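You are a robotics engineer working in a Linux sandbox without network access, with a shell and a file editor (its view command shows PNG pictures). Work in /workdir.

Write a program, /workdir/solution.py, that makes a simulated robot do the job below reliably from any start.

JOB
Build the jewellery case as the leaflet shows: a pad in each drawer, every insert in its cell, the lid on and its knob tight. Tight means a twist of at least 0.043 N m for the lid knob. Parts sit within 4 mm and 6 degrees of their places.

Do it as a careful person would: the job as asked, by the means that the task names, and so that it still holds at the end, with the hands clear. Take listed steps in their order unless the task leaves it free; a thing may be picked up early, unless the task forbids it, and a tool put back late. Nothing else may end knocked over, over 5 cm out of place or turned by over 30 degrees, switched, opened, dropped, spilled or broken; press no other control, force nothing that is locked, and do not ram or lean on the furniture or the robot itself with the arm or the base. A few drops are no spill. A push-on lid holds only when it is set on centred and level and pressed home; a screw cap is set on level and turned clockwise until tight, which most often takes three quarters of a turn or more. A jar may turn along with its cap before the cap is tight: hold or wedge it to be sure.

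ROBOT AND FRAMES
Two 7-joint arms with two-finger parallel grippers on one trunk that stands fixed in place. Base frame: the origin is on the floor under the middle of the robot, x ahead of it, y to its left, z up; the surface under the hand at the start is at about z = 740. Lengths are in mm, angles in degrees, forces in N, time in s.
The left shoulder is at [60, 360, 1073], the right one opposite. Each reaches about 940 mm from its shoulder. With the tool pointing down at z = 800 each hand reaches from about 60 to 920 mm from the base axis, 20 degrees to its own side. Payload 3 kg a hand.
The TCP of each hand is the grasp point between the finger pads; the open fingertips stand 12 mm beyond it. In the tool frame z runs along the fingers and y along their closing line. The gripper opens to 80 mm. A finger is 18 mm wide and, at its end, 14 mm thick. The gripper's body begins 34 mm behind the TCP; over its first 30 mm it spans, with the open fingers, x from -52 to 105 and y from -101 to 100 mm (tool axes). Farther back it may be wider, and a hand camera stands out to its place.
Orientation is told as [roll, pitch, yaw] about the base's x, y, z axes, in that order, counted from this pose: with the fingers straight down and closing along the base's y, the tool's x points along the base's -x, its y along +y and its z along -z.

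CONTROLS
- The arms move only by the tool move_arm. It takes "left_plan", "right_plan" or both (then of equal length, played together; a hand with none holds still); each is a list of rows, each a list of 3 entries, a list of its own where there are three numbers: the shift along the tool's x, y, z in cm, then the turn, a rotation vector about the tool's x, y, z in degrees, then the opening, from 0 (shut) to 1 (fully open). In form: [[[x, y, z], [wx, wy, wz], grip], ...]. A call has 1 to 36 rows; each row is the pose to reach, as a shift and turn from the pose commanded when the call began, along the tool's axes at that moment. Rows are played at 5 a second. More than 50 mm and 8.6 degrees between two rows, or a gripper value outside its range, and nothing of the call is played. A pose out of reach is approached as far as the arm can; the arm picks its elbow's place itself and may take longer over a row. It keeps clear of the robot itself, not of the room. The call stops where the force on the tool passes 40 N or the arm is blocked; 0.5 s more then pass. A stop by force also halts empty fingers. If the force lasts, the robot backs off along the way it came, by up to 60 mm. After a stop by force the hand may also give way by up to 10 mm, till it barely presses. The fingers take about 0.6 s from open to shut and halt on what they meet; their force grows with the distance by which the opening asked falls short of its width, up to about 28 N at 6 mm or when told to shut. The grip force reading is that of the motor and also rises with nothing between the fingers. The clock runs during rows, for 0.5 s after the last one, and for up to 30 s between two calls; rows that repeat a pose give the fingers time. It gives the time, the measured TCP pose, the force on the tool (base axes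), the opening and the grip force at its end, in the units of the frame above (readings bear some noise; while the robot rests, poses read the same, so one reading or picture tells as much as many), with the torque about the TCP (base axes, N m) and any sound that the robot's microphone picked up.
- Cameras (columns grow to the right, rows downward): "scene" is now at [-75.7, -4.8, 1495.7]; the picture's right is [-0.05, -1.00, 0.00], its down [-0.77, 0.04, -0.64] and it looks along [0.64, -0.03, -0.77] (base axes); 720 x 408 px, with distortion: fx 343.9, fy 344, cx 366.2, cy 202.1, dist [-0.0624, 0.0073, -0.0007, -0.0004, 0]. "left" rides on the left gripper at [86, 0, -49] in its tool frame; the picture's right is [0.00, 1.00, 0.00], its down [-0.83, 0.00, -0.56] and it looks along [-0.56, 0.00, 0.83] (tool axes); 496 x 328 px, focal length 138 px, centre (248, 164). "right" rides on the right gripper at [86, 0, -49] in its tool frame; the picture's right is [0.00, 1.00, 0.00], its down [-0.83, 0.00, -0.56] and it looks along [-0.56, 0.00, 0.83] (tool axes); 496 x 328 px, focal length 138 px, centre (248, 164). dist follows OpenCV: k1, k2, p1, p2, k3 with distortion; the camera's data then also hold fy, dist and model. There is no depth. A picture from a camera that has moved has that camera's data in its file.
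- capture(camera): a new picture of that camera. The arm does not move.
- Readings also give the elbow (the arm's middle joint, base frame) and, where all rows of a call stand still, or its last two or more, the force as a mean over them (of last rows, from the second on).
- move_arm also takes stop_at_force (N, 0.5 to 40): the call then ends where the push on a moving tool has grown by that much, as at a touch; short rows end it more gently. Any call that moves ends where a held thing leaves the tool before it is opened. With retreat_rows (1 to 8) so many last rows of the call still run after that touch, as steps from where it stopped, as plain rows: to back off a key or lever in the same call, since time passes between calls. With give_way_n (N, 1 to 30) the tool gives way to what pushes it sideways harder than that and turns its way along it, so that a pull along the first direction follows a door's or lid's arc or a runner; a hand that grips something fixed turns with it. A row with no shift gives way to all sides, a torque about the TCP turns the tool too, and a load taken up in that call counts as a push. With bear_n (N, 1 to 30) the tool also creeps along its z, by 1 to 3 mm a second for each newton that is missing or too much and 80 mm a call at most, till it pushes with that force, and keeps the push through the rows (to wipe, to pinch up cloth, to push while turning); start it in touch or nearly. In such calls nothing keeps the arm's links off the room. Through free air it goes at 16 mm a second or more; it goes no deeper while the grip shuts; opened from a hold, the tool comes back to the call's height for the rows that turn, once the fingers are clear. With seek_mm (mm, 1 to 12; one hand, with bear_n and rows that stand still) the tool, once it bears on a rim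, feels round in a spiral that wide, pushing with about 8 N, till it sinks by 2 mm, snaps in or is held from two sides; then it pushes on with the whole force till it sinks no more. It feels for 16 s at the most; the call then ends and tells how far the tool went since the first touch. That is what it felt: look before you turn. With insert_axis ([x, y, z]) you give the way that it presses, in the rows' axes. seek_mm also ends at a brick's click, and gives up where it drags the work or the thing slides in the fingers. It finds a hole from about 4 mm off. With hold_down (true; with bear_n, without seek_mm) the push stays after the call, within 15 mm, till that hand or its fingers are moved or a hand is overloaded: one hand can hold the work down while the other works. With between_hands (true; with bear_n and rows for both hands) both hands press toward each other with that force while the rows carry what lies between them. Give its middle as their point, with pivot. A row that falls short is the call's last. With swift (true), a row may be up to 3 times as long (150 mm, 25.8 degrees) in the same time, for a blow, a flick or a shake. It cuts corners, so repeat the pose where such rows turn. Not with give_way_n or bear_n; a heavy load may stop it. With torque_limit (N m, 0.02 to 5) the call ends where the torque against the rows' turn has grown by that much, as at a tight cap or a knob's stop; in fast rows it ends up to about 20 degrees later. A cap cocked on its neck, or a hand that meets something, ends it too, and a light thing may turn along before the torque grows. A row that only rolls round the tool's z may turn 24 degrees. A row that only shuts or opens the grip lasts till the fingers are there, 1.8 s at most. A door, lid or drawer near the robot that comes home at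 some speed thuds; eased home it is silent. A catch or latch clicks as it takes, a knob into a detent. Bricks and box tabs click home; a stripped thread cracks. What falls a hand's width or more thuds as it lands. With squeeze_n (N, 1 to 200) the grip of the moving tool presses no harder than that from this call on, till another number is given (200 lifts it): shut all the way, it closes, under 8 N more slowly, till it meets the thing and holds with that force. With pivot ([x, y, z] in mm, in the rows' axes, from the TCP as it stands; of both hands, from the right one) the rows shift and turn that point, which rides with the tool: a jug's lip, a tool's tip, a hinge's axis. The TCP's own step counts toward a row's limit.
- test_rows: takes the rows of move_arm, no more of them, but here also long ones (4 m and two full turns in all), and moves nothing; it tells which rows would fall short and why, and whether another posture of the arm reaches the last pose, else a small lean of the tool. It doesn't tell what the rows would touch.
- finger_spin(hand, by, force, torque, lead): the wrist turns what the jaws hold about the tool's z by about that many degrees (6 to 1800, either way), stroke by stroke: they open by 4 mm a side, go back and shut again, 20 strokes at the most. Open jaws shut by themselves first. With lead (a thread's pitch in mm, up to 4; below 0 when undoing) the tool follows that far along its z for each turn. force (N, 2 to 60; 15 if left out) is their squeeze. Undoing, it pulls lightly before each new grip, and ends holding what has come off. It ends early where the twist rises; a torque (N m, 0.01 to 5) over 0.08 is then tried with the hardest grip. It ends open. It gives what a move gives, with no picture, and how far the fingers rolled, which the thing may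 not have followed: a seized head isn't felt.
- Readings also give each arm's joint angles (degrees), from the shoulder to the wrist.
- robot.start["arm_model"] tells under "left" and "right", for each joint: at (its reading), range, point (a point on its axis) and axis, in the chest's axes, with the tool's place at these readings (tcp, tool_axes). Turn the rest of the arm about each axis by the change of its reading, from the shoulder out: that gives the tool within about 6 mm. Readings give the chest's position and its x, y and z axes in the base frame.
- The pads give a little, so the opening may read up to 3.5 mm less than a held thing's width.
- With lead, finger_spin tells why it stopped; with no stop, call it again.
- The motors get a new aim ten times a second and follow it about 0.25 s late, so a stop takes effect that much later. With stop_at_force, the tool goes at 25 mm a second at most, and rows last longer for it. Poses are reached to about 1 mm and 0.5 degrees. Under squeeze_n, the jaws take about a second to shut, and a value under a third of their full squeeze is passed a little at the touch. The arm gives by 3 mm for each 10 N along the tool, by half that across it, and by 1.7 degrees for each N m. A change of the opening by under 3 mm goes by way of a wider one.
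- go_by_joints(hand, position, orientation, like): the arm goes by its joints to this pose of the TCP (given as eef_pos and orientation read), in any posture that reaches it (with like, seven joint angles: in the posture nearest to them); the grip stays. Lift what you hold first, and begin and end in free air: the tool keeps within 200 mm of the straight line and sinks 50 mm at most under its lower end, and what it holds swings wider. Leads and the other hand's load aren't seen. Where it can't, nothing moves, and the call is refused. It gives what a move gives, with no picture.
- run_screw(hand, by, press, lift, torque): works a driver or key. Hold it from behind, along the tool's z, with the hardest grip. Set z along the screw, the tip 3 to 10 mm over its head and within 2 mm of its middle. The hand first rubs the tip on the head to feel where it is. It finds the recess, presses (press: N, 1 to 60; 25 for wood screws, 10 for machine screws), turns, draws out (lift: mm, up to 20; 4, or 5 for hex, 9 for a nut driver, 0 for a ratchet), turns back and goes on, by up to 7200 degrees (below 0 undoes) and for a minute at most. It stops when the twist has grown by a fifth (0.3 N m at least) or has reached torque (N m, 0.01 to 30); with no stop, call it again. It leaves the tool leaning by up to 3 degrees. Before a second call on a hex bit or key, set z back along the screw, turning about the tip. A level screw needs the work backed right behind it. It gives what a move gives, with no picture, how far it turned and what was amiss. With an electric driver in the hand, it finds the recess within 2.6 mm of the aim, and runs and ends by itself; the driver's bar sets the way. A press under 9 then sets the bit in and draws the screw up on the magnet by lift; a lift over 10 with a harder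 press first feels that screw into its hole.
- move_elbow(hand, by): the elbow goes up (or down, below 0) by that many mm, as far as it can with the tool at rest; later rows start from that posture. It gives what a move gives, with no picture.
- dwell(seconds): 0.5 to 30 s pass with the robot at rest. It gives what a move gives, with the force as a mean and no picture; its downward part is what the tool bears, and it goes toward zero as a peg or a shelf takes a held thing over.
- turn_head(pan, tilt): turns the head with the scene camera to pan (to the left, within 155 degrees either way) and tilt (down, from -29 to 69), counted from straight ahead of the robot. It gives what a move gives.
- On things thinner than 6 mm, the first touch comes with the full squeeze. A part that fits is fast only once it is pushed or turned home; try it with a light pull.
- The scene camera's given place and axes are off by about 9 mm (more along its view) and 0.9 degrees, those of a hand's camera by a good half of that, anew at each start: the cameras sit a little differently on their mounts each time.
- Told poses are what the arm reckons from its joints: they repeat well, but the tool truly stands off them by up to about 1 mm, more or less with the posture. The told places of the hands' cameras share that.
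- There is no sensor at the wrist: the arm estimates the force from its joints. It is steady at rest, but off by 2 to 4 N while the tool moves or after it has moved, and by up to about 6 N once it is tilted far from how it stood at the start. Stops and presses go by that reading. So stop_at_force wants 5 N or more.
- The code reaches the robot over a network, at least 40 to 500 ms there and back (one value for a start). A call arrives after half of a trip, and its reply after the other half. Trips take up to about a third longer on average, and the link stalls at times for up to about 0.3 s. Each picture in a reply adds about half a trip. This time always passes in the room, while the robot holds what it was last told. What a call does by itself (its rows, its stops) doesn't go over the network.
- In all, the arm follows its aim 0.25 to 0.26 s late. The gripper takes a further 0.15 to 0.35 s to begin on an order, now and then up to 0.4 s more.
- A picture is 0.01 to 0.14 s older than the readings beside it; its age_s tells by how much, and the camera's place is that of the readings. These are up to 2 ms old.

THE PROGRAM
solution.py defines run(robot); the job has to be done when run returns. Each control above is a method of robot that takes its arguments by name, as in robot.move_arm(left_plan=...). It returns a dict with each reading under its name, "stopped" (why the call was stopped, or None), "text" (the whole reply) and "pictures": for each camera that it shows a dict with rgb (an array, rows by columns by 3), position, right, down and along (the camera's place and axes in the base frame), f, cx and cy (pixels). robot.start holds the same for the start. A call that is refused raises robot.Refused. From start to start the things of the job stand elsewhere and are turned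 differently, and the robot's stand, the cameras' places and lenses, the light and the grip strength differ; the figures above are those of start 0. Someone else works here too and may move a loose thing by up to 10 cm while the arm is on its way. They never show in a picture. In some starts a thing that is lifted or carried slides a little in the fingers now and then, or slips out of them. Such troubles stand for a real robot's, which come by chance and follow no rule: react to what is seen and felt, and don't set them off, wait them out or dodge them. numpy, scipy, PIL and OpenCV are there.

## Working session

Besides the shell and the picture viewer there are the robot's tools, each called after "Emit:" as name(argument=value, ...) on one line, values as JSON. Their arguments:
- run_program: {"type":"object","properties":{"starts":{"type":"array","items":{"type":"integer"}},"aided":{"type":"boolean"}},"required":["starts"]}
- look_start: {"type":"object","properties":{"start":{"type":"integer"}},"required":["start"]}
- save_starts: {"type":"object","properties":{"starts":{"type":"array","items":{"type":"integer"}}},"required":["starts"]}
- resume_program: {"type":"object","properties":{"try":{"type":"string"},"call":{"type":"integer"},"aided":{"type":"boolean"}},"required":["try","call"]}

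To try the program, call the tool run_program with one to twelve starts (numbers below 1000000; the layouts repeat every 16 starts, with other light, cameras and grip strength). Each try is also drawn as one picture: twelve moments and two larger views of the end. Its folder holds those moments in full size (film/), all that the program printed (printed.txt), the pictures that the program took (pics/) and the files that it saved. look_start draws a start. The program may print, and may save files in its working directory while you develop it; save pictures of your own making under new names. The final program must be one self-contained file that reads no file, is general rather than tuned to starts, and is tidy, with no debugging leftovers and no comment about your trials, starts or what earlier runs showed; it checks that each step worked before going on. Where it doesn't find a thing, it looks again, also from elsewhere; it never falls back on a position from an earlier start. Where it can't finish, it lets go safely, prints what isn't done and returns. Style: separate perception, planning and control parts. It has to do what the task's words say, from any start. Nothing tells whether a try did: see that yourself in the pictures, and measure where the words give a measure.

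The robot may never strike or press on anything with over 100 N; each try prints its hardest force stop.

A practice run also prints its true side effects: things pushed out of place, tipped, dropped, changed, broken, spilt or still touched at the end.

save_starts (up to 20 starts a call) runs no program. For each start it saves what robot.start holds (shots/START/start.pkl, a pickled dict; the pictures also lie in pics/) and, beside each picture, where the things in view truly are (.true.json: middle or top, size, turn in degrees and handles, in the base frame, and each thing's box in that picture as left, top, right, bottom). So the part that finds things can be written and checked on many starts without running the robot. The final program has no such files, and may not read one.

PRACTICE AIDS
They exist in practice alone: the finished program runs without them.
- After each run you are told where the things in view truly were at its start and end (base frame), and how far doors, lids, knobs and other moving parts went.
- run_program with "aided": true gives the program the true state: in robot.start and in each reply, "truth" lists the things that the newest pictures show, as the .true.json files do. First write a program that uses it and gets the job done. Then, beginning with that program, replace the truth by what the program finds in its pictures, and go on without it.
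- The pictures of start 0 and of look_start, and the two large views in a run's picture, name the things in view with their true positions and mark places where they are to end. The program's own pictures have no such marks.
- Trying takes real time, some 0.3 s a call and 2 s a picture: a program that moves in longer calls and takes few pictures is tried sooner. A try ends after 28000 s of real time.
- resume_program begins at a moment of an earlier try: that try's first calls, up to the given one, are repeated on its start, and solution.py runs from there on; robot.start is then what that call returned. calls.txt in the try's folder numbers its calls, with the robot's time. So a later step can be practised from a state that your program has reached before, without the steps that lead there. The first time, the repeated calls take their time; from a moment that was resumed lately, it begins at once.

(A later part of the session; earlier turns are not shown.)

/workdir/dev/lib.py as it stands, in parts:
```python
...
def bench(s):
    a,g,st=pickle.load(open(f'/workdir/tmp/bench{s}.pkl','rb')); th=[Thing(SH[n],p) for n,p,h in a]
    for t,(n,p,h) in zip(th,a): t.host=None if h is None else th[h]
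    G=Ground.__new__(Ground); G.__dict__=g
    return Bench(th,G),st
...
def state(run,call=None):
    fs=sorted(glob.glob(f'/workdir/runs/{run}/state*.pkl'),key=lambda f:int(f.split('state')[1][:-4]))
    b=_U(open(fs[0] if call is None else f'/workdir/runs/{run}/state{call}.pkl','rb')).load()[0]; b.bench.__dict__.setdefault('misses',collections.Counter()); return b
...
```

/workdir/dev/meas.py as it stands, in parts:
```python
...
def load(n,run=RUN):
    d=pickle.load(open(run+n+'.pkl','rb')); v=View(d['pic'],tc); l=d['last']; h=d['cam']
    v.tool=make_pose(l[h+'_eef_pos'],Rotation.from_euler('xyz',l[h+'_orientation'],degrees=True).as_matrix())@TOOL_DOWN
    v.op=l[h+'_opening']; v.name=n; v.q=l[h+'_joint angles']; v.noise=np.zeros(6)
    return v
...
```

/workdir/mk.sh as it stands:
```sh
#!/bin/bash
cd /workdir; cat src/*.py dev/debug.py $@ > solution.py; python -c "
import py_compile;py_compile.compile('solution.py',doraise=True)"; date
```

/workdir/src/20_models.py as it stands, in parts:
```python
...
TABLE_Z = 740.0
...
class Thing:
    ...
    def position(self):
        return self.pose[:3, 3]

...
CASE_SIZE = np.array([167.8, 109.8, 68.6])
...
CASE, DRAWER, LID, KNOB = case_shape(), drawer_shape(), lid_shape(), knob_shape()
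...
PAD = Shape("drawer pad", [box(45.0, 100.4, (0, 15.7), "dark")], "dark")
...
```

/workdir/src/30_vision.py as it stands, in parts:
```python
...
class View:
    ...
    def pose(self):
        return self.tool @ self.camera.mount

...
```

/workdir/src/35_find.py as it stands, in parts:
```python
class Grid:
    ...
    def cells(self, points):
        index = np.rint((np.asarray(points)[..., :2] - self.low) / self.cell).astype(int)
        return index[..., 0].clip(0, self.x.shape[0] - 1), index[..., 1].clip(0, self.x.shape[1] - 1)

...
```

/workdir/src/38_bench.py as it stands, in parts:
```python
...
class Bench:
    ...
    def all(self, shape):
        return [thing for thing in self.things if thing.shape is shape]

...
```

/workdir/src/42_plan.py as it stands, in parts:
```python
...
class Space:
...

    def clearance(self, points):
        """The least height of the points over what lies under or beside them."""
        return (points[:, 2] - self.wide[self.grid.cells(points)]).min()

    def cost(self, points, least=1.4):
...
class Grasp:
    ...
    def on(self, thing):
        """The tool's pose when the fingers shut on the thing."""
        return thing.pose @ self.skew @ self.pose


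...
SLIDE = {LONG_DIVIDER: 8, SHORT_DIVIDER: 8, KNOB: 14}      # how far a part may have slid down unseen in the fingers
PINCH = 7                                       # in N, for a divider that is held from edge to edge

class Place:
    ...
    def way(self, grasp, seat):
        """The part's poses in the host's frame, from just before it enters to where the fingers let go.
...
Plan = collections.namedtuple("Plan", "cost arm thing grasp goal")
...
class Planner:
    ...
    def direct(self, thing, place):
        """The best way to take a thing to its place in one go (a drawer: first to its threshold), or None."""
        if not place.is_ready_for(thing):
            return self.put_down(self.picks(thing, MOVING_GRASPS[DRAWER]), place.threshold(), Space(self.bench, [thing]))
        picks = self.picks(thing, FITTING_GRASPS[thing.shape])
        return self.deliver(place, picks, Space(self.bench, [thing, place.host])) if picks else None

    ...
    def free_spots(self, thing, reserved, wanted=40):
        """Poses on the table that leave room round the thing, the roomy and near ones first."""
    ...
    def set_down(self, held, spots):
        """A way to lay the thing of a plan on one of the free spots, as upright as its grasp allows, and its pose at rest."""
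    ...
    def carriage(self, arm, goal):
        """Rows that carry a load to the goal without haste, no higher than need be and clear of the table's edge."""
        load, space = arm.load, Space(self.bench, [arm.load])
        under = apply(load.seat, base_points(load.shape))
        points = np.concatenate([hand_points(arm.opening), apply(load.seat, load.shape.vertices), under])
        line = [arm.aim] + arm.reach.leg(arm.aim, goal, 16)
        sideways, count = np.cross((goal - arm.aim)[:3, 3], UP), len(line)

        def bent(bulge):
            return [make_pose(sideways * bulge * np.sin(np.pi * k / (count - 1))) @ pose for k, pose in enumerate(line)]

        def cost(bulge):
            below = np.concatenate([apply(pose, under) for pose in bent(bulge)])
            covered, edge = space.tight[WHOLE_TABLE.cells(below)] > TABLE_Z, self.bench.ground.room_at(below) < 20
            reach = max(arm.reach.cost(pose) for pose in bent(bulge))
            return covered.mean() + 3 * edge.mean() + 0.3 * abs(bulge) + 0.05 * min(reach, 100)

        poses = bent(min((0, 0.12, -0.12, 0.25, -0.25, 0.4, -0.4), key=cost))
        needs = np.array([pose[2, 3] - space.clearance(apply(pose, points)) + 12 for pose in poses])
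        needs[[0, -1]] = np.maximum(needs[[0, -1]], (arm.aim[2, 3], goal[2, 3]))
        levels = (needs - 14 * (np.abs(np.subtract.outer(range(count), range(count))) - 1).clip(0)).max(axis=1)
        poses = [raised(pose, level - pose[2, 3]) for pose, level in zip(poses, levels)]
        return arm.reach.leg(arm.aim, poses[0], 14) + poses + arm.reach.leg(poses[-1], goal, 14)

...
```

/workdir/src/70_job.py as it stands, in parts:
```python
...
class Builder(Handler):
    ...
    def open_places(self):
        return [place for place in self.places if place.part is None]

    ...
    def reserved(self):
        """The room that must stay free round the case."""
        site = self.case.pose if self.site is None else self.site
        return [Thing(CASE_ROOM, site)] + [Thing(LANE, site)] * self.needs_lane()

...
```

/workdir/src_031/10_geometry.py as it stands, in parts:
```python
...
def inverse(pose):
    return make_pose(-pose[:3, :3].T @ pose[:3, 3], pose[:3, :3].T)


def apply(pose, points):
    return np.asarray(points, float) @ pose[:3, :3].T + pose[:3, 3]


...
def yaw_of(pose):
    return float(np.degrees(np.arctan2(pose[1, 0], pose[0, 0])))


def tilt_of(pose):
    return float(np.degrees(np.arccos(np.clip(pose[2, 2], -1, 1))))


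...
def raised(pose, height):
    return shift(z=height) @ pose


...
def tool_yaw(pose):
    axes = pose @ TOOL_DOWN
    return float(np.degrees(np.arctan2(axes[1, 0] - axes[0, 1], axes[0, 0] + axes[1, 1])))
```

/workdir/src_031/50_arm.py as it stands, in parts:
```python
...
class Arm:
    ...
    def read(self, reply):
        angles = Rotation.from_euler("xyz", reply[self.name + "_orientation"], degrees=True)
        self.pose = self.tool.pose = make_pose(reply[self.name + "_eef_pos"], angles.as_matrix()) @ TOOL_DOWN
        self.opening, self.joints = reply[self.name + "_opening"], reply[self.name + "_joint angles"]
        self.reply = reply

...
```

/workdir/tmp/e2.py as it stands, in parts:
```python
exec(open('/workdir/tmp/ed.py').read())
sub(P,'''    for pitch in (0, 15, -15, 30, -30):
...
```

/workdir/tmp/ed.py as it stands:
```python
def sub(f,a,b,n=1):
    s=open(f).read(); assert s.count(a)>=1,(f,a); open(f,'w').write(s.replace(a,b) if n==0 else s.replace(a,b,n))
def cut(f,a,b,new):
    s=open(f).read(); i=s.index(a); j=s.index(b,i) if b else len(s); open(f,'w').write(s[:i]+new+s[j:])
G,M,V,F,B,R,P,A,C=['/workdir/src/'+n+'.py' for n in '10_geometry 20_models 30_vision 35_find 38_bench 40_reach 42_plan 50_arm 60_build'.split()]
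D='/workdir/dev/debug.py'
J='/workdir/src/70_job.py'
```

View /workdir/tmp/o.png

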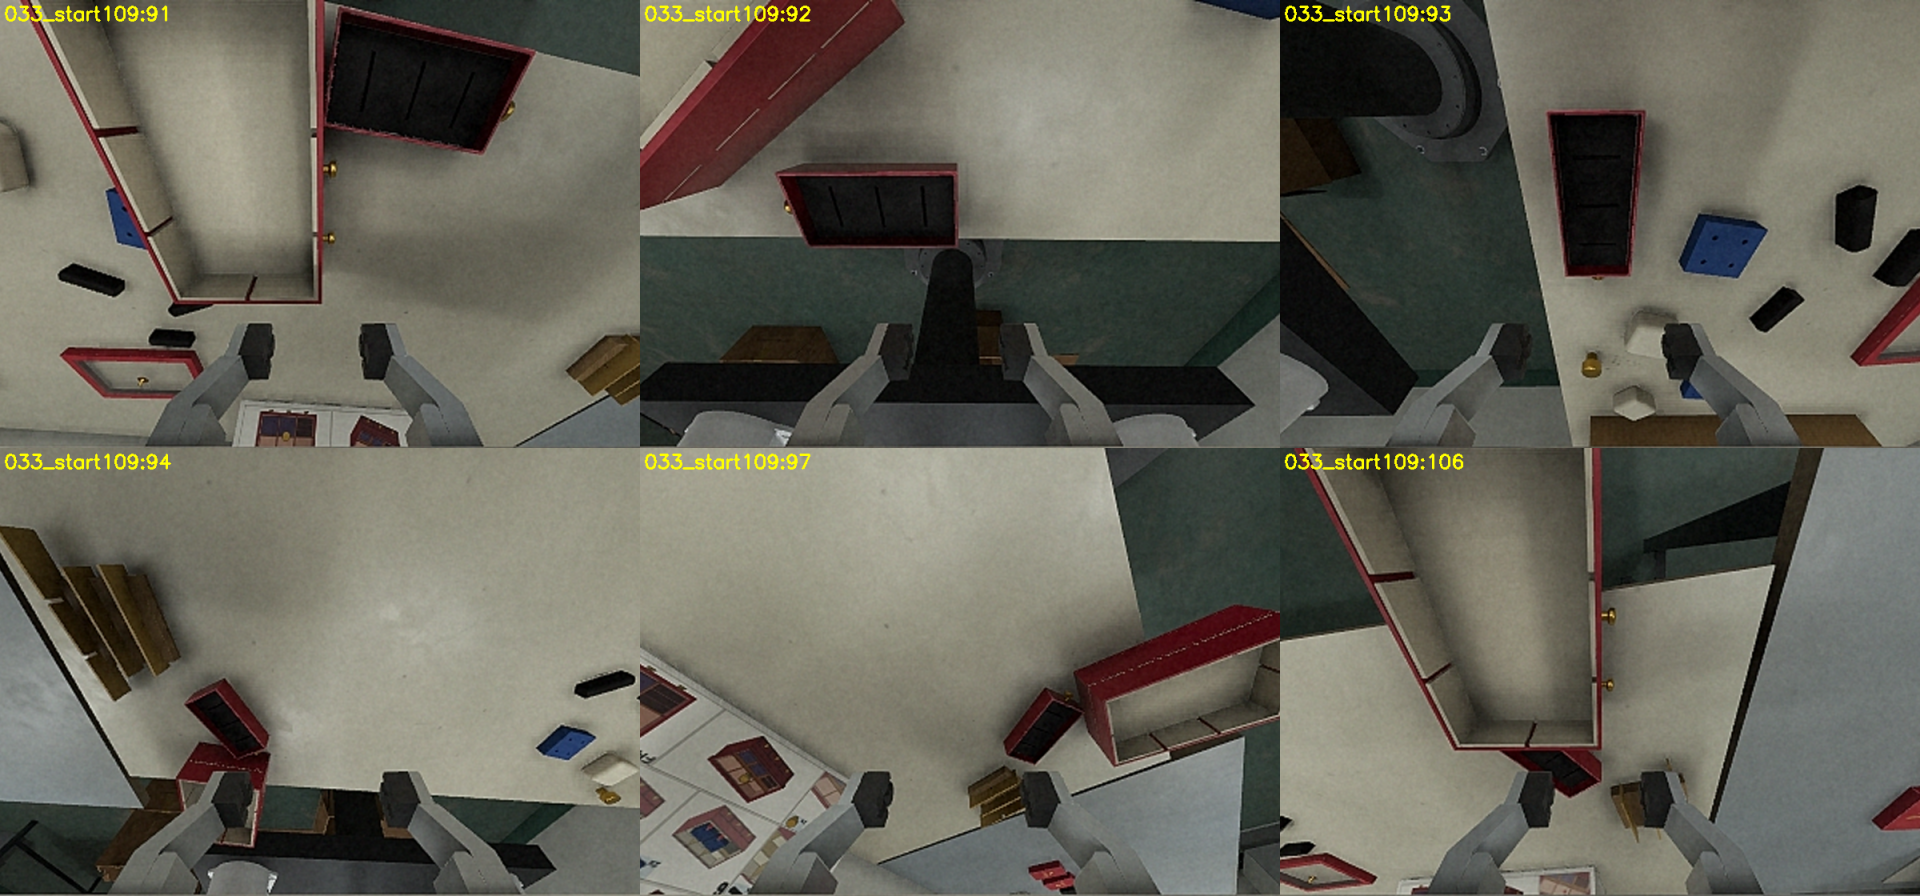

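```bash
cd /workdir && ls runs/033_start109 | grep "state\(3[789]\|4[01]\)"; ls runs/033_start109/film; sed -n 385,412p runs/033_start109/calls.txt | tr '\n' ';'; cat > tmp/t109.py <<'EOF'
exec(open('/workdir/dev/lib.py').read())
for c in (381,391,399,404):
    try: b=state('033_start109',c)
    except Exception as e: print(c,e); continue
    print(c,'case',b.case.position.round(),round(yaw_of(b.case.pose)))
    for a in b.arms: print('  ',a.name,a.pose[:3,3].round(),round(tool_yaw(a.pose)),round(180-tilt_of(a.pose)),[int(j) for j in a.joints],a.load and a.load.position.round())
EOF
python tmp/t109.py
```

```text
state372.pkl
state381.pkl
state391.pkl
state399.pkl
state404.pkl
state41.pkl
state412.pkl
00_0s.png
01_42s.png
02_132s.png
03_192s.png
04_278s.png
05_448s.png
06_635s.png
07_972s.png
08_1142s.png
09_1336s.png
10_1648s.png
11_1890s.png
385 900.9 s move_arm;386 902.5 s move_arm;387 908.9 s move_arm;388 911.5 s move_arm;389 913.3 s move_arm;390 914.6 s move_arm;391 915.5 s move_arm;392 920.1 s move_arm;393 920.4 s capture;394 922.9 s move_arm;395 924.8 s move_arm;396 927.1 s move_arm;397 934.9 s move_arm;398 936.5 s move_arm;399 937.5 s move_arm;400 943.8 s move_arm;401 946.4 s move_arm;402 948.0 s move_arm;403 949.4 s move_arm;404 950.5 s move_arm;405 953.3 s move_arm;406 953.6 s capture;407 958.8 s move_arm;408 959.0 s capture;409 961.6 s move_arm;410 962.1 s capture;411 967.2 s move_arm;412 967.6 s capture;381 case [580. 100. 740.] 120
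   left [625. 125. 832.] -60 0 [12, 31, 10, 113, -9, 36, -31] None
   right [ 599. -621.  987.] 106 0 [-29, 13, 3, 113, 0, 53, -131] None
391 case [580. 100. 740.] 120
   left [505. -78. 793.] 0 0 [47, 37, -3, 109, 3, 33, 42] None
   right [ 599. -621.  987.] 106 0 [-29, 13, 3, 113, 0, 53, -131] None
399 case [580. 100. 740.] 120
   left [662. 210. 782.] 30 15 [17, 42, -6, 99, 18, 50, 29] [660. 209. 760.]
   right [ 599. -621.  987.] 106 0 [-29, 13, 3, 113, 0, 53, -131] None
404 case [580. 100. 740.] 120
   left [593. 319. 813.] -149 15 [-5, 23, 6, 134, -46, 13, -105] None
   right [ 599. -621.  987.] 106 0 [-29, 13, 3, 113, 0, 53, -131] None
```

```bash
cd /workdir && cat > tmp/t109.py <<'EOF'
exec(open('/workdir/dev/lib.py').read())
b=state('033_start109',391); b2=state('033_start109',399); arm=b.arms[0]
place=b.open_places()[0]; dr=[t for t in b.bench.all(DRAWER) if t.host is None][0]
plan=b.planner.direct(dr,place); g=plan.grasp; print(g.spot,plan.goal[:3,3])
arm.aim=arm.pose=arm.tool.pose=g.on(dr); dr.host,dr.seat=arm.tool,inverse(g.pose); arm.load=dr; arm.opening=49
goal=raised(plan.goal@inverse(dr.seat),12)
rows=b.planner.carriage(arm,goal)
for p in rows[::2]:
    v=apply(p@dr.seat,DRAWER.vertices); loc=apply(inverse(b.case.pose),v)
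    print(p[:3,3].round(),round(tool_yaw(p)),round(v[:,2].min()-740), (np.abs(loc[:,:2])-CASE_SIZE[:2]/2).max(axis=1).min().round())
print()
arm=b2.arms[0]; way=b2.planner.set_down(Plan(0,arm,arm.load,arm.grasp,None),b2.planner.free_spots(arm.load,b2.reserved())); 
goal=raised(way[0].goal@inverse(arm.load.seat),25)
for p in b2.planner.carriage(arm,goal)[::2]:
    v=apply(p@arm.load.seat,DRAWER.vertices); loc=apply(inverse(b.case.pose),v)
    print(p[:3,3].round(),round(tool_yaw(p)),round(v[:,2].min()-740), (np.abs(loc[:,:2])-CASE_SIZE[:2]/2).max(axis=1).min().round())
b3=state('033_start109',412); print(b3.case.position,yaw_of(b3.case.pose))
EOF
python tmp/t109.py
```

```text
[0.  0.  7.2] [659.71 209.53 740.  ]
[ 505. -132.  773.] -90 12 77.0
[ 517. -132.  775.] -88 14 67.0
[ 548. -117.  789.] -80 28 46.0
[580. -97. 789.] -70 28 37.0
[608. -75. 814.] -60 53 27.0
[633. -52. 842.] -50 81 16.0
[653. -27. 842.] -40 81 3.0
[669.   0. 842.] -30 81 -13.0
[679.  30. 842.] -20 81 -20.0
[685.  62. 842.] -10 81 -14.0
[686.  96. 842.] 0 81 -25.0
[684. 131. 842.] 10 81 -9.0
[679. 168. 842.] 20 81 6.0
[669. 201. 828.] 28 67 18.0
[661. 210. 809.] 30 48 16.0
[661. 210. 787.] 30 26 16.0
[661. 210. 773.] 30 12 16.0

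[662. 211. 786.] 30 24 16.0
[662. 211. 806.] 30 44 16.0
[662. 211. 831.] 30 69 16.0
[662. 211. 843.] 30 81 16.0
[661. 212. 843.] 27 81 15.0
[656. 220. 843.] 15 81 11.0
[651. 229. 843.] 0 81 10.0
[645. 238. 829.] -15 67 23.0
[639. 247. 801.] -30 39 47.0
[633. 256. 794.] -45 32 57.0
[628. 265. 794.] -60 32 43.0
[622. 274. 780.] -75 18 31.0
[616. 283. 774.] -90 12 25.0
[610. 292. 774.] -105 12 24.0
[605. 301. 774.] -120 12 35.0
[599. 310. 774.] -135 12 51.0
[594. 317. 787.] -148 25 70.0
[593. 319. 787.] -150 25 74.0
[454.67 339.34 740.  ] 172.2725000738353
```

```bash
cd /workdir && python - <<'EOF'
exec(open('/workdir/tmp/ed.py').read())
sub(P,'''    def clearance(self, points):
        """The least height of the points over what lies under or beside them."""
        return (points[:, 2] - self.wide[self.grid.cells(points)]).min()
''','''    def clearance(self, points, allowance=0.0):
        """The least height of the points over what lies under or beside them, less an allowance where that isn't the table."""
        under = self.wide[self.grid.cells(points)]
        return (points[:, 2] - under - allowance * (under > TABLE_Z)).min()
''')
sub(P,'space.clearance(apply(pose, points)) + 12 for pose in poses])','space.clearance(apply(pose, points), DROOP.get(load.shape, 0)) + 12 for pose in poses])')
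sub(P,'''PINCH = 7 ''','''DROOP = {DRAWER: 16, PAD: 8}                    # how much lower an end of a part may come to hang on the way
PINCH = 7 ''')
EOF
python tmp/t109.py | head -22; ./mk.sh; cp -r src src_032
```

```text
[0.  0.  7.2] [659.71 209.53 740.  ]
[ 505. -132.  765.] -90 4 77.0
[ 505. -132.  777.] -90 16 77.0
[ 517. -132.  791.] -88 30 67.0
[ 548. -117.  805.] -80 44 46.0
[580. -97. 805.] -70 44 37.0
[608. -75. 830.] -60 69 27.0
[633. -52. 858.] -50 97 16.0
[653. -27. 858.] -40 97 3.0
[669.   0. 858.] -30 97 -13.0
[679.  30. 858.] -20 97 -20.0
[685.  62. 858.] -10 97 -14.0
[686.  96. 858.] 0 97 -25.0
[684. 131. 858.] 10 97 -9.0
[679. 168. 858.] 20 97 6.0
[669. 201. 844.] 28 83 18.0
[661. 210. 826.] 30 65 16.0
[661. 210. 807.] 30 46 16.0
[661. 210. 784.] 30 23 16.0
[661. 210. 773.] 30 12 16.0

[662. 211. 787.] 30 25 16.0
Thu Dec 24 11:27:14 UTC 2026
```

Emit:
run_program(starts=[115,116,117,119,121,122,123,124,125,126,127,128])

```text
start 115: the program ran to its end; ended at 1272 s after 557 calls; force stops 0; side effects: none; picture: runs/036_start115/film.png
truly, at the start (base frame, mm): jewellery case middle [695.0, -9.0, 774.0], turned -147.0 degrees; small drawer middle [485.0, 4.0, 755.0], turned -92.0 degrees; drawer pad middle [715.0, 158.0, 748.0], turned -100.0 degrees; small drawer middle [482.0, 223.0, 755.0], turned -90.0 degrees; drawer pad middle [622.0, 285.0, 748.0], turned -35.0 degrees; small drawer middle [467.0, 92.0, 755.0], turned 107.0 degrees; drawer pad middle [448.0, 398.0, 748.0], turned 21.0 degrees; long divider middle [594.0, 479.0, 759.0], turned 4.0 degrees; short divider middle [595.0, 447.0, 759.0], turned 4.0 degrees; short divider middle [597.0, 415.0, 759.0], turned 4.0 degrees; ring roll middle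 [409.0, -243.0, 748.0], turned -54.0 degrees; ring roll middle [439.0, -323.0, 748.0], turned -118.0 degrees; ring roll middle [757.0, -459.0, 748.0], turned 161.0 degrees; watch pillow middle [421.0, -101.0, 753.0], turned 152.0 degrees; stud pad middle [587.0, -396.0, 748.0], turned 148.0 degrees; watch pillow middle [456.0, -429.0, 753.0], turned -29.0 degrees
truly, at the end (base frame, mm): jewellery case middle [563.0, 17.0, 774.0], turned -110.0 degrees; small drawer middle [537.0, -33.0, 759.0], turned -110.0 degrees; small drawer middle [575.0, 71.0, 759.0], turned -110.0 degrees; small drawer middle [556.0, 18.0, 759.0], turned -110.0 degrees; long divider middle [563.0, 17.0, 793.0], turned -110.0 degrees; short divider middle [572.0, 41.0, 793.0], turned -20.0 degrees; short divider middle [554.0, -8.0, 793.0], turned -20.0 degrees; ring roll middle [572.0, 69.0, 787.0], turned 71.0 degrees; ring roll middle [558.0, 75.0, 787.0], turned -109.0 degrees; watch pillow middle [587.0, 8.0, 792.0], turned -110.0 degrees; stud pad middle [540.0, 26.0, 787.0], turned 70.0 degrees; watch pillow middle [569.0, -42.0, 792.0], turned 70.0 degrees; stud pad middle [523.0, -24.0, 787.0], turned 70.0 degrees; window lid middle [563.0, 17.0, 809.0], turned -110.0 degrees; lid knob middle [563.0, 17.0, 824.0], turned 117.0 degrees; carton tray middle [614.0, -640.0, 775.0], turned -90.0 degrees

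start 116: the program ran to its end; ended at 1388 s after 555 calls; force stops 0; side effects: none; picture: runs/036_start116/film.png
truly, at the start (base frame, mm): jewellery case middle [707.0, -214.0, 774.0], turned -1.0 degrees; small drawer middle [507.0, -23.0, 755.0], turned -89.0 degrees; drawer pad middle [759.0, -14.0, 748.0], turned -172.0 degrees; small drawer middle [651.0, -87.0, 755.0], turned -91.0 degrees; drawer pad middle [635.0, 77.0, 748.0], turned 172.0 degrees; small drawer middle [478.0, 251.0, 755.0], turned -103.0 degrees; drawer pad middle [818.0, 170.0, 748.0], turned -9.0 degrees; long divider middle [633.0, 336.0, 759.0], turned 2.0 degrees; short divider middle [634.0, 304.0, 759.0], turned 2.0 degrees; short divider middle [635.0, 272.0, 759.0], turned 2.0 degrees; ring roll middle [698.0, -606.0, 748.0], turned -132.0 degrees; ring roll middle [693.0, -382.0, 748.0], turned 30.0 degrees; ring roll middle [567.0, -187.0, 748.0], turned 1.0 degrees; watch pillow middle [466.0, -255.0, 753.0], turned -138.0 degrees; stud pad middle [599.0, -404.0, 748.0], turned 49.0 degrees; watch pillow middle [524.0, -132.0, 753.0], turned 89.0 degrees
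truly, at the end (base frame, mm): jewellery case middle [487.0, 78.0, 774.0], turned 91.0 degrees; small drawer middle [495.0, 23.0, 759.0], turned 91.0 degrees; small drawer middle [494.0, 78.0, 759.0], turned 91.0 degrees; small drawer middle [494.0, 134.0, 759.0], turned 91.0 degrees; long divider middle [487.0, 79.0, 793.0], turned -89.0 degrees; short divider middle [488.0, 52.0, 793.0], turned -179.0 degrees; short divider middle [487.0, 105.0, 793.0], turned -179.0 degrees; ring roll middle [512.0, 26.0, 787.0], turned -88.0 degrees; ring roll middle [529.0, 27.0, 787.0], turned 91.0 degrees; ring roll middle [497.0, 27.0, 787.0], turned 92.0 degrees; watch pillow middle [462.0, 131.0, 792.0], turned -89.0 degrees; stud pad middle [512.0, 79.0, 787.0], turned 91.0 degrees; watch pillow middle [463.0, 78.0, 792.0], turned 91.0 degrees; stud pad middle [511.0, 132.0, 787.0], turned 91.0 degrees; window lid middle [487.0, 79.0, 809.0], turned -89.0 degrees; lid knob middle [487.0, 79.0, 824.0], turned 37.0 degrees

start 117: the program ran to its end; ended at 1249 s after 544 calls; force stops 0; side effects: none; picture: runs/036_start117/film.png
truly, at the start (base frame, mm): jewellery case middle [768.0, 106.0, 774.0], turned 85.0 degrees; small drawer middle [622.0, 205.0, 755.0], turned 72.0 degrees; drawer pad middle [699.0, 403.0, 748.0], turned 44.0 degrees; small drawer middle [493.0, 295.0, 755.0], turned -92.0 degrees; drawer pad middle [754.0, 275.0, 748.0], turned 133.0 degrees; small drawer middle [533.0, 371.0, 755.0], turned -86.0 degrees; drawer pad middle [598.0, 50.0, 748.0], turned 111.0 degrees; long divider middle [520.0, 527.0, 759.0], turned 9.0 degrees; short divider middle [525.0, 496.0, 759.0], turned 9.0 degrees; short divider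 middle [530.0, 464.0, 759.0], turned 9.0 degrees; ring roll middle [518.0, -250.0, 748.0], turned 162.0 degrees; ring roll middle [804.0, -367.0, 748.0], turned 136.0 degrees; ring roll middle [553.0, -70.0, 748.0], turned -113.0 degrees; watch pillow middle [463.0, 112.0, 753.0], turned 49.0 degrees; stud pad middle [481.0, -96.0, 748.0], turned -39.0 degrees; watch pillow middle [491.0, -176.0, 753.0], turned -168.0 degrees
truly, at the end (base frame, mm): jewellery case middle [580.0, -20.0, 774.0], turned 164.0 degrees; long divider middle [580.0, -20.0, 793.0], turned 164.0 degrees; short divider middle [606.0, -27.0, 793.0], turned -105.0 degrees; short divider middle [555.0, -13.0, 793.0], turned -106.0 degrees; ring roll middle [643.0, 6.0, 787.0], turned 164.0 degrees; ring roll middle [633.0, -25.0, 787.0], turned 165.0 degrees; ring roll middle [638.0, -9.0, 787.0], turned -16.0 degrees; watch pillow middle [573.0, -44.0, 792.0], turned -16.0 degrees; stud pad middle [536.0, 19.0, 787.0], turned -16.0 degrees; watch pillow middle [523.0, -29.0, 792.0], turned 164.0 degrees; stud pad middle [587.0, 4.0, 787.0], turned -16.0 degrees; window lid middle [580.0, -20.0, 809.0], turned 165.0 degrees; lid knob middle [580.0, -20.0, 824.0], turned 42.0 degrees; yellow t-shirt middle [559.0, -588.0, 773.0], its own corners (two of the hem, then the upper outer ends) [[539.0, -637.0, 746.0], [545.0, -571.0, 745.0], [539.0, -503.0, 745.0], [597.0, -654.0, 745.0]], the middle of its top edge [574.0, -533.0, 765.0], 20% lying open; carton tray middle [664.0, -590.0, 775.0], turned -90.0 degrees; yellow t-shirt middle [769.0, -592.0, 773.0], its own corners (two of the hem, then the upper outer ends) [[789.0, -543.0, 746.0], [783.0, -609.0, 745.0], [789.0, -677.0, 745.0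], [731.0, -526.0, 745.0]], the middle of its top edge [754.0, -647.0, 765.0], 20% lying open

start 119: the program ran to its end; ended at 1444 s after 614 calls; force stops 0; side effects: none; picture: runs/036_start119/film.png
truly, at the start (base frame, mm): jewellery case middle [664.0, -50.0, 774.0], turned -179.0 degrees; small drawer middle [666.0, 68.0, 755.0], turned 94.0 degrees; drawer pad middle [821.0, -60.0, 748.0], turned 54.0 degrees; small drawer middle [564.0, 209.0, 755.0], turned 172.0 degrees; drawer pad middle [814.0, 110.0, 748.0], turned -167.0 degrees; small drawer middle [691.0, 220.0, 755.0], turned 0.0 degrees; drawer pad middle [854.0, 298.0, 748.0], turned -124.0 degrees; long divider middle [695.0, 411.0, 759.0], turned 27.0 degrees; short divider middle [710.0, 383.0, 759.0], turned 27.0 degrees; short divider middle [725.0, 354.0, 759.0], turned 27.0 degrees; ring roll middle [583.0, -483.0, 748.0], turned -69.0 degrees; ring roll middle [648.0, -146.0, 748.0], turned 92.0 degrees; ring roll middle [674.0, -444.0, 748.0], turned -29.0 degrees; watch pillow middle [560.0, -258.0, 753.0], turned 107.0 degrees; stud pad middle [594.0, -170.0, 748.0], turned 97.0 degrees; watch pillow middle [567.0, -389.0, 753.0], turned -97.0 degrees
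truly, at the end (base frame, mm): jewellery case middle [557.0, 61.0, 774.0], turned 13.0 degrees; long divider middle [557.0, 62.0, 793.0], turned 13.0 degrees; short divider middle [531.0, 56.0, 793.0], turned -77.0 degrees; short divider middle [583.0, 68.0, 793.0], turned -77.0 degrees; ring roll middle [511.0, 26.0, 787.0], turned -167.0 degrees; ring roll middle [515.0, 10.0, 787.0], turned -167.0 degrees; ring roll middle [508.0, 41.0, 787.0], turned 13.0 degrees; watch pillow middle [551.0, 86.0, 792.0], turned 13.0 degrees; stud pad middle [562.0, 38.0, 787.0], turned 13.0 degrees; watch pillow middle [603.0, 98.0, 792.0], turned 13.0 degrees; stud pad middle [613.0, 50.0, 787.0], turned 12.0 degrees; window lid middle [557.0, 62.0, 809.0], turned 13.0 degrees; lid knob middle [557.0, 62.0, 824.0], turned -38.0 degrees; yellow t-shirt middle [610.0, -688.0, 773.0], its own corners (two of the hem, then the upper outer ends) [[590.0, -736.0, 746.0], [595.0, -671.0, 745.0], [589.0, -603.0, 745.0], [647.0, -753.0, 745.0]], the middle of its top edge [624.0, -633.0, 765.0], 20% lying open; carton tray middle [714.0, -690.0, 775.0], turned -90.0 degrees; ring box lid middle [661.0, 753.0, 750.0], turned 7.0 degrees

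start 121: the program ran to its end; ended at 1333 s after 538 calls; force stops 0; side effects: none; picture: runs/036_start121/film.png
truly, at the start (base frame, mm): jewellery case middle [729.0, -62.0, 774.0], turned -82.0 degrees; small drawer middle [564.0, -113.0, 755.0], turned 90.0 degrees; drawer pad middle [773.0, 89.0, 748.0], turned -87.0 degrees; small drawer middle [531.0, 102.0, 755.0], turned -139.0 degrees; drawer pad middle [745.0, 200.0, 748.0], turned 141.0 degrees; small drawer middle [482.0, 234.0, 755.0], turned -80.0 degrees; drawer pad middle [744.0, 311.0, 748.0], turned -82.0 degrees; long divider middle [496.0, 413.0, 759.0], turned 6.0 degrees; short divider middle [499.0, 381.0, 759.0], turned 6.0 degrees; short divider middle [502.0, 349.0, 759.0], turned 6.0 degrees; ring roll middle [488.0, -358.0, 748.0], turned -91.0 degrees; ring roll middle [687.0, -512.0, 748.0], turned -44.0 degrees; ring roll middle [646.0, -406.0, 748.0], turned -60.0 degrees; watch pillow middle [463.0, -9.0, 753.0], turned 169.0 degrees; stud pad middle [640.0, -202.0, 748.0], turned -109.0 degrees; watch pillow middle [608.0, -288.0, 753.0], turned -36.0 degrees
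truly, at the end (base frame, mm): jewellery case middle [502.0, -17.0, 774.0], turned -14.0 degrees; long divider middle [502.0, -16.0, 793.0], turned -14.0 degrees; short divider middle [477.0, -10.0, 793.0], turned -104.0 degrees; short divider middle [527.0, -23.0, 793.0], turned -104.0 degrees; ring roll middle [449.0, -13.0, 787.0], turned -14.0 degrees; ring roll middle [445.0, -28.0, 787.0], turned -14.0 degrees; ring roll middle [442.0, -43.0, 787.0], turned -14.0 degrees; watch pillow middle [559.0, -5.0, 792.0], turned -14.0 degrees; stud pad middle [547.0, -53.0, 787.0], turned 166.0 degrees; watch pillow middle [508.0, 8.0, 792.0], turned -14.0 degrees; stud pad middle [496.0, -41.0, 787.0], turned 166.0 degrees; window lid middle [502.0, -17.0, 809.0], turned 166.0 degrees; lid knob middle [502.0, -17.0, 824.0], turned 5.0 degrees; yellow t-shirt middle [560.0, -688.0, 773.0], its own corners (two of the hem, then the upper outer ends) [[540.0, -737.0, 746.0], [545.0, -671.0, 745.0], [539.0, -603.0, 745.0], [597.0, -754.0, 745.0]], the middle of its top edge [574.0, -633.0, 765.0], 20% lying open; carton tray middle [664.0, -690.0, 775.0], turned -90.0 degrees; ring box lid middle [611.0, 753.0, 750.0], turned 7.0 degrees

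start 122: the program ran to its end; ended at 1161 s after 499 calls; force stops 0; side effects: none; picture: runs/036_start122/film.png
truly, at the start (base frame, mm): jewellery case middle [732.0, -2.0, 774.0], turned -115.0 degrees; small drawer middle [532.0, 120.0, 755.0], turned 174.0 degrees; drawer pad middle [639.0, 160.0, 748.0], turned -86.0 degrees; small drawer middle [497.0, 267.0, 755.0], turned -99.0 degrees; drawer pad middle [669.0, 237.0, 748.0], turned 81.0 degrees; small drawer middle [463.0, 398.0, 755.0], turned -18.0 degrees; drawer pad middle [832.0, 340.0, 748.0], turned 125.0 degrees; long divider middle [601.0, 480.0, 759.0], turned -7.0 degrees; short divider middle [597.0, 448.0, 759.0], turned -7.0 degrees; short divider middle [593.0, 416.0, 759.0], turned -7.0 degrees; ring roll middle [562.0, -22.0, 748.0], turned -115.0 degrees; ring roll middle [478.0, -218.0, 748.0], turned 20.0 degrees; ring roll middle [465.0, -133.0, 748.0], turned -78.0 degrees; watch pillow middle [565.0, -105.0, 753.0], turned -128.0 degrees; stud pad middle [553.0, -270.0, 748.0], turned -50.0 degrees; watch pillow middle [659.0, -325.0, 753.0], turned -73.0 degrees
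truly, at the end (base frame, mm): jewellery case middle [500.0, 61.0, 774.0], turned 83.0 degrees; small drawer middle [514.0, 115.0, 759.0], turned 82.0 degrees; small drawer middle [500.0, 5.0, 759.0], turned 83.0 degrees; small drawer middle [507.0, 60.0, 759.0], turned 83.0 degrees; long divider middle [500.0, 61.0, 793.0], turned -97.0 degrees; short divider middle [497.0, 35.0, 793.0], turned 173.0 degrees; short divider middle [504.0, 87.0, 793.0], turned 172.0 degrees; ring roll middle [504.0, 7.0, 787.0], turned -97.0 degrees; ring roll middle [534.0, 4.0, 787.0], turned 83.0 degrees; ring roll middle [519.0, 6.0, 787.0], turned -97.0 degrees; watch pillow middle [475.0, 64.0, 792.0], turned 83.0 degrees; stud pad middle [525.0, 57.0, 787.0], turned -98.0 degrees; watch pillow middle [482.0, 116.0, 792.0], turned 82.0 degrees; stud pad middle [532.0, 110.0, 787.0], turned 82.0 degrees; window lid middle [500.0, 61.0, 809.0], turned 83.0 degrees; lid knob middle [500.0, 61.0, 824.0], turned 157.0 degrees

start 123: the program ran to its end; ended at 1082 s after 492 calls; force stops 0; side effects: none; picture: runs/036_start123/film.png
truly, at the start (base frame, mm): jewellery case middle [653.0, -131.0, 774.0], turned -165.0 degrees; small drawer middle [493.0, 16.0, 755.0], turned -89.0 degrees; drawer pad middle [628.0, 46.0, 748.0], turned -80.0 degrees; small drawer middle [480.0, 106.0, 755.0], turned -87.0 degrees; drawer pad middle [729.0, 39.0, 748.0], turned -177.0 degrees; small drawer middle [428.0, 181.0, 755.0], turned -94.0 degrees; drawer pad middle [751.0, 211.0, 748.0], turned 3.0 degrees; long divider middle [550.0, 317.0, 759.0], turned -8.0 degrees; short divider middle [546.0, 285.0, 759.0], turned -8.0 degrees; short divider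 middle [542.0, 254.0, 759.0], turned -8.0 degrees; ring roll middle [431.0, -433.0, 748.0], turned 121.0 degrees; ring roll middle [568.0, -487.0, 748.0], turned -128.0 degrees; ring roll middle [700.0, -566.0, 748.0], turned -168.0 degrees; watch pillow middle [432.0, -268.0, 753.0], turned 76.0 degrees; stud pad middle [512.0, -296.0, 748.0], turned -76.0 degrees; watch pillow middle [523.0, -582.0, 753.0], turned 42.0 degrees
truly, at the end (base frame, mm): jewellery case middle [641.0, -122.0, 774.0], turned -96.0 degrees; small drawer middle [635.0, -122.0, 759.0], turned -97.0 degrees; small drawer middle [629.0, -176.0, 759.0], turned -96.0 degrees; small drawer middle [641.0, -67.0, 759.0], turned -96.0 degrees; long divider middle [642.0, -122.0, 793.0], turned -96.0 degrees; short divider middle [645.0, -96.0, 793.0], turned -6.0 degrees; short divider middle [639.0, -148.0, 793.0], turned -7.0 degrees; ring roll middle [638.0, -69.0, 787.0], turned 84.0 degrees; ring roll middle [623.0, -67.0, 787.0], turned 85.0 degrees; watch pillow middle [667.0, -126.0, 792.0], turned 83.0 degrees; stud pad middle [617.0, -119.0, 787.0], turned -97.0 degrees; watch pillow middle [661.0, -177.0, 792.0], turned 84.0 degrees; stud pad middle [611.0, -172.0, 787.0], turned -96.0 degrees; window lid middle [641.0, -122.0, 809.0], turned 84.0 degrees; lid knob middle [641.0, -122.0, 824.0], turned 35.0 degrees; ring box lid middle [561.0, 653.0, 750.0], turned 7.0 degrees

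start 124: the program ran to its end; ended at 120 s after 38 calls; force stops 0; side effects: none; picture: runs/036_start124/film.png
truly, at the start (base frame, mm): jewellery case middle [789.0, 56.0, 774.0], turned -167.0 degrees; small drawer middle [576.0, 74.0, 755.0], turned 31.0 degrees; drawer pad middle [851.0, 194.0, 748.0], turned -84.0 degrees; small drawer middle [545.0, 207.0, 755.0], turned -109.0 degrees; drawer pad middle [702.0, 215.0, 748.0], turned -93.0 degrees; small drawer middle [489.0, 356.0, 755.0], turned -166.0 degrees; drawer pad middle [767.0, 352.0, 748.0], turned -73.0 degrees; long divider middle [598.0, 451.0, 759.0], turned 5.0 degrees; short divider middle [601.0, 419.0, 759.0], turned 5.0 degrees; short divider middle [604.0, 387.0, 759.0], turned 5.0 degrees; ring roll middle [614.0, -62.0, 748.0], turned 37.0 degrees; ring roll middle [602.0, -137.0, 748.0], turned -128.0 degrees; ring roll middle [503.0, -340.0, 748.0], turned -8.0 degrees; watch pillow middle [613.0, -238.0, 753.0], turned 171.0 degrees; stud pad middle [790.0, -447.0, 748.0], turned 95.0 degrees; watch pillow middle [713.0, -333.0, 753.0], turned 76.0 degrees
truly, at the end (base frame, mm): jewellery case middle [789.0, 56.0, 774.0], turned -167.0 degrees; small drawer middle [585.0, 95.0, 755.0], turned 90.0 degrees; drawer pad middle [851.0, 194.0, 748.0], turned -84.0 degrees; small drawer middle [545.0, 207.0, 755.0], turned -109.0 degrees; drawer pad middle [702.0, 215.0, 748.0], turned -93.0 degrees; small drawer middle [489.0, 356.0, 755.0], turned -166.0 degrees; drawer pad middle [767.0, 352.0, 748.0], turned -73.0 degrees; long divider middle [598.0, 451.0, 759.0], turned 5.0 degrees; short divider middle [601.0, 419.0, 759.0], turned 5.0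 degrees; short divider middle [604.0, 387.0, 759.0], turned 5.0 degrees; ring roll middle [614.0, -62.0, 748.0], turned 37.0 degrees; ring roll middle [602.0, -137.0, 748.0], turned -128.0 degrees; ring roll middle [503.0, -340.0, 748.0], turned -8.0 degrees; watch pillow middle [613.0, -238.0, 753.0], turned 171.0 degrees; stud pad middle [790.0, -447.0, 748.0], turned 95.0 degrees; watch pillow middle [713.0, -333.0, 753.0], turned 76.0 degrees
<run_path>.Stuck: there is no room to set the drawer down

start 125: the program ran to its end; ended at 1193 s after 509 calls; force stops 0; side effects: none; picture: runs/036_start125/film.png
truly, at the start (base frame, mm): jewellery case middle [756.0, 11.0, 774.0], turned 28.0 degrees; small drawer middle [626.0, 158.0, 755.0], turned -77.0 degrees; drawer pad middle [496.0, -11.0, 748.0], turned -10.0 degrees; small drawer middle [556.0, 243.0, 755.0], turned -88.0 degrees; drawer pad middle [782.0, 220.0, 748.0], turned -71.0 degrees; small drawer middle [612.0, 328.0, 755.0], turned -96.0 degrees; drawer pad middle [848.0, 310.0, 748.0], turned 88.0 degrees; long divider middle [711.0, 462.0, 759.0], turned 9.0 degrees; short divider middle [716.0, 430.0, 759.0], turned 9.0 degrees; short divider middle [721.0, 399.0, 759.0], turned 9.0 degrees; ring roll middle [586.0, -41.0, 748.0], turned -86.0 degrees; ring roll middle [683.0, -242.0, 748.0], turned -109.0 degrees; ring roll middle [768.0, -181.0, 748.0], turned 92.0 degrees; watch pillow middle [561.0, -274.0, 753.0], turned -17.0 degrees; stud pad middle [604.0, -169.0, 748.0], turned -9.0 degrees; watch pillow middle [555.0, -428.0, 753.0], turned 134.0 degrees
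truly, at the end (base frame, mm): jewellery case middle [539.0, -19.0, 774.0], turned 180.0 degrees; small drawer middle [539.0, -13.0, 759.0], turned 180.0 degrees; small drawer middle [595.0, -13.0, 759.0], turned 180.0 degrees; small drawer middle [484.0, -12.0, 759.0], turned 180.0 degrees; long divider middle [539.0, -19.0, 793.0], turned 180.0 degrees; short divider middle [565.0, -19.0, 793.0], turned -90.0 degrees; short divider middle [513.0, -19.0, 793.0], turned -90.0 degrees; ring roll middle [592.0, 5.0, 787.0], turned 0.0 degrees; ring roll middle [592.0, 21.0, 787.0], turned 180.0 degrees; ring roll middle [591.0, -11.0, 787.0], turned 0.0 degrees; watch pillow middle [540.0, -44.0, 792.0], turned 0.0 degrees; stud pad middle [539.0, 6.0, 787.0], turned -1.0 degrees; watch pillow middle [486.0, -45.0, 792.0], turned 179.0 degrees; stud pad middle [486.0, 6.0, 787.0], turned -180.0 degrees; window lid middle [539.0, -20.0, 809.0], turned 180.0 degrees; lid knob middle [539.0, -20.0, 824.0], turned -147.0 degrees

start 126: the program ran to its end; ended at 1368 s after 539 calls; force stops 0; side effects: none; picture: runs/036_start126/film.png
truly, at the start (base frame, mm): jewellery case middle [711.0, -164.0, 774.0], turned -93.0 degrees; small drawer middle [440.0, 75.0, 755.0], turned 171.0 degrees; drawer pad middle [735.0, 80.0, 748.0], turned -9.0 degrees; small drawer middle [501.0, -107.0, 755.0], turned -14.0 degrees; drawer pad middle [624.0, 162.0, 748.0], turned 97.0 degrees; small drawer middle [463.0, 239.0, 755.0], turned -140.0 degrees; drawer pad middle [623.0, 7.0, 748.0], turned 164.0 degrees; long divider middle [627.0, 308.0, 759.0], turned 6.0 degrees; short divider middle [631.0, 277.0, 759.0], turned 6.0 degrees;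 short divider middle [634.0, 245.0, 759.0], turned 6.0 degrees; ring roll middle [573.0, -561.0, 748.0], turned 109.0 degrees; ring roll middle [506.0, -571.0, 748.0], turned -48.0 degrees; ring roll middle [792.0, -346.0, 748.0], turned -125.0 degrees; watch pillow middle [456.0, -311.0, 753.0], turned 103.0 degrees; stud pad middle [585.0, -246.0, 748.0], turned -162.0 degrees; watch pillow middle [493.0, -461.0, 753.0], turned 93.0 degrees
truly, at the end (base frame, mm): jewellery case middle [535.0, -100.0, 774.0], turned 142.0 degrees; small drawer middle [540.0, -95.0, 759.0], turned 142.0 degrees; small drawer middle [496.0, -61.0, 759.0], turned 142.0 degrees; small drawer middle [582.0, -129.0, 759.0], turned 142.0 degrees; long divider middle [535.0, -100.0, 793.0], turned 142.0 degrees; short divider middle [556.0, -116.0, 793.0], turned -128.0 degrees; short divider middle [514.0, -84.0, 793.0], turned -128.0 degrees; ring roll middle [592.0, -112.0, 787.0], turned -38.0 degrees; ring roll middle [583.0, -125.0, 787.0], turned 142.0 degrees; ring roll middle [601.0, -100.0, 787.0], turned 142.0 degrees; watch pillow middle [520.0, -120.0, 792.0], turned 142.0 degrees; stud pad middle [509.0, -47.0, 787.0], turned 142.0 degrees; watch pillow middle [478.0, -87.0, 792.0], turned 142.0 degrees; stud pad middle [550.0, -80.0, 787.0], turned -38.0 degrees; window lid middle [535.0, -100.0, 809.0], turned -38.0 degrees; lid knob middle [535.0, -100.0, 824.0], turned -20.0 degrees

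start 127: the program ran to its end; ended at 1351 s after 538 calls; force stops 0; side effects: none; picture: runs/036_start127/film.png
truly, at the start (base frame, mm): jewellery case middle [745.0, -22.0, 774.0], turned -23.0 degrees; small drawer middle [501.0, 86.0, 755.0], turned -93.0 degrees; drawer pad middle [541.0, -19.0, 748.0], turned -50.0 degrees; small drawer middle [618.0, 181.0, 755.0], turned -89.0 degrees; drawer pad middle [720.0, 300.0, 748.0], turned -109.0 degrees; small drawer middle [459.0, 286.0, 755.0], turned -154.0 degrees; drawer pad middle [759.0, 154.0, 748.0], turned 7.0 degrees; long divider middle [587.0, 432.0, 759.0], turned 1.0 degrees; short divider middle [587.0, 400.0, 759.0], turned 1.0 degrees; short divider middle [588.0, 368.0, 759.0], turned 1.0 degrees; ring roll middle [521.0, -235.0, 748.0], turned -17.0 degrees; ring roll middle [651.0, -411.0, 748.0], turned -116.0 degrees; ring roll middle [583.0, -505.0, 748.0], turned 158.0 degrees; watch pillow middle [590.0, -159.0, 753.0], turned -176.0 degrees; stud pad middle [512.0, -394.0, 748.0], turned 140.0 degrees; watch pillow middle [485.0, -156.0, 753.0], turned 168.0 degrees
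truly, at the end (base frame, mm): jewellery case middle [502.0, 21.0, 774.0], turned 87.0 degrees; small drawer middle [511.0, 76.0, 759.0], turned 87.0 degrees; small drawer middle [506.0, -34.0, 759.0], turned 87.0 degrees; small drawer middle [508.0, 20.0, 759.0], turned 87.0 degrees; long divider middle [502.0, 21.0, 793.0], turned -93.0 degrees; short divider middle [501.0, -5.0, 793.0], turned 177.0 degrees; short divider middle [504.0, 48.0, 793.0], turned 177.0 degrees; ring roll middle [509.0, -32.0, 787.0], turned -93.0 degrees; ring roll middle [541.0, -34.0, 787.0], turned -93.0 degrees; ring roll middle [525.0, -33.0, 787.0], turned 87.0 degrees; watch pillow middle [479.0, 75.0, 792.0], turned 87.0 degrees; stud pad middle [528.0, 20.0, 787.0], turned 87.0 degrees; watch pillow middle [477.0, 22.0, 792.0], turned 87.0 degrees; stud pad middle [529.0, 72.0, 787.0], turned -93.0 degrees; window lid middle [502.0, 21.0, 809.0], turned 88.0 degrees; lid knob middle [502.0, 21.0, 824.0], turned -178.0 degrees

start 128: the program ran to its end; ended at 1144 s after 499 calls; force stops 0; side effects: none; picture: runs/036_start128/film.png
truly, at the start (base frame, mm): jewellery case middle [618.0, -116.0, 774.0], turned 87.0 degrees; small drawer middle [503.0, -53.0, 755.0], turned 10.0 degrees; drawer pad middle [677.0, 41.0, 748.0], turned -125.0 degrees; small drawer middle [399.0, 26.0, 755.0], turned -15.0 degrees; drawer pad middle [642.0, 149.0, 748.0], turned 88.0 degrees; small drawer middle [456.0, 169.0, 755.0], turned 158.0 degrees; drawer pad middle [613.0, 236.0, 748.0], turned 100.0 degrees; long divider middle [542.0, 377.0, 759.0], turned 1.0 degrees; short divider middle [543.0, 345.0, 759.0], turned 1.0 degrees; short divider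 middle [544.0, 313.0, 759.0], turned 1.0 degrees; ring roll middle [659.0, -529.0, 748.0], turned -33.0 degrees; ring roll middle [406.0, -405.0, 748.0], turned -30.0 degrees; ring roll middle [524.0, -454.0, 748.0], turned 70.0 degrees; watch pillow middle [410.0, -89.0, 753.0], turned 120.0 degrees; stud pad middle [469.0, -321.0, 748.0], turned -170.0 degrees; watch pillow middle [486.0, -207.0, 753.0], turned -3.0 degrees
truly, at the end (base frame, mm): jewellery case middle [558.0, -81.0, 774.0], turned 139.0 degrees; long divider middle [558.0, -81.0, 793.0], turned 139.0 degrees; short divider middle [579.0, -98.0, 793.0], turned -131.0 degrees; short divider middle [539.0, -64.0, 793.0], turned -131.0 degrees; ring roll middle [615.0, -96.0, 787.0], turned 139.0 degrees; ring roll middle [626.0, -85.0, 787.0], turned -41.0 degrees; ring roll middle [605.0, -108.0, 787.0], turned -41.0 degrees; watch pillow middle [502.0, -64.0, 792.0], turned 139.0 degrees; stud pad middle [574.0, -62.0, 787.0], turned -41.0 degrees; watch pillow middle [542.0, -99.0, 792.0], turned -41.0 degrees; stud pad middle [535.0, -28.0, 787.0], turned 139.0 degrees; window lid middle [559.0, -81.0, 809.0], turned -41.0 degrees; lid knob middle [559.0, -81.0, 824.0], turned -171.0 degrees; ring box lid middle [561.0, 703.0, 750.0], turned 7.0 degrees; carton tray middle [614.0, -740.0, 775.0], turned -90.0 degrees; yellow t-shirt middle [509.0, -738.0, 773.0], its own corners (two of the hem, then the upper outer ends) [[489.0, -787.0, 746.0], [495.0, -721.0, 745.0], [489.0, -653.0, 745.0], [547.0, -804.0, 745.0]], the middle of its top edge [524.0, -683.0, 765.0], 20% lying open
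```

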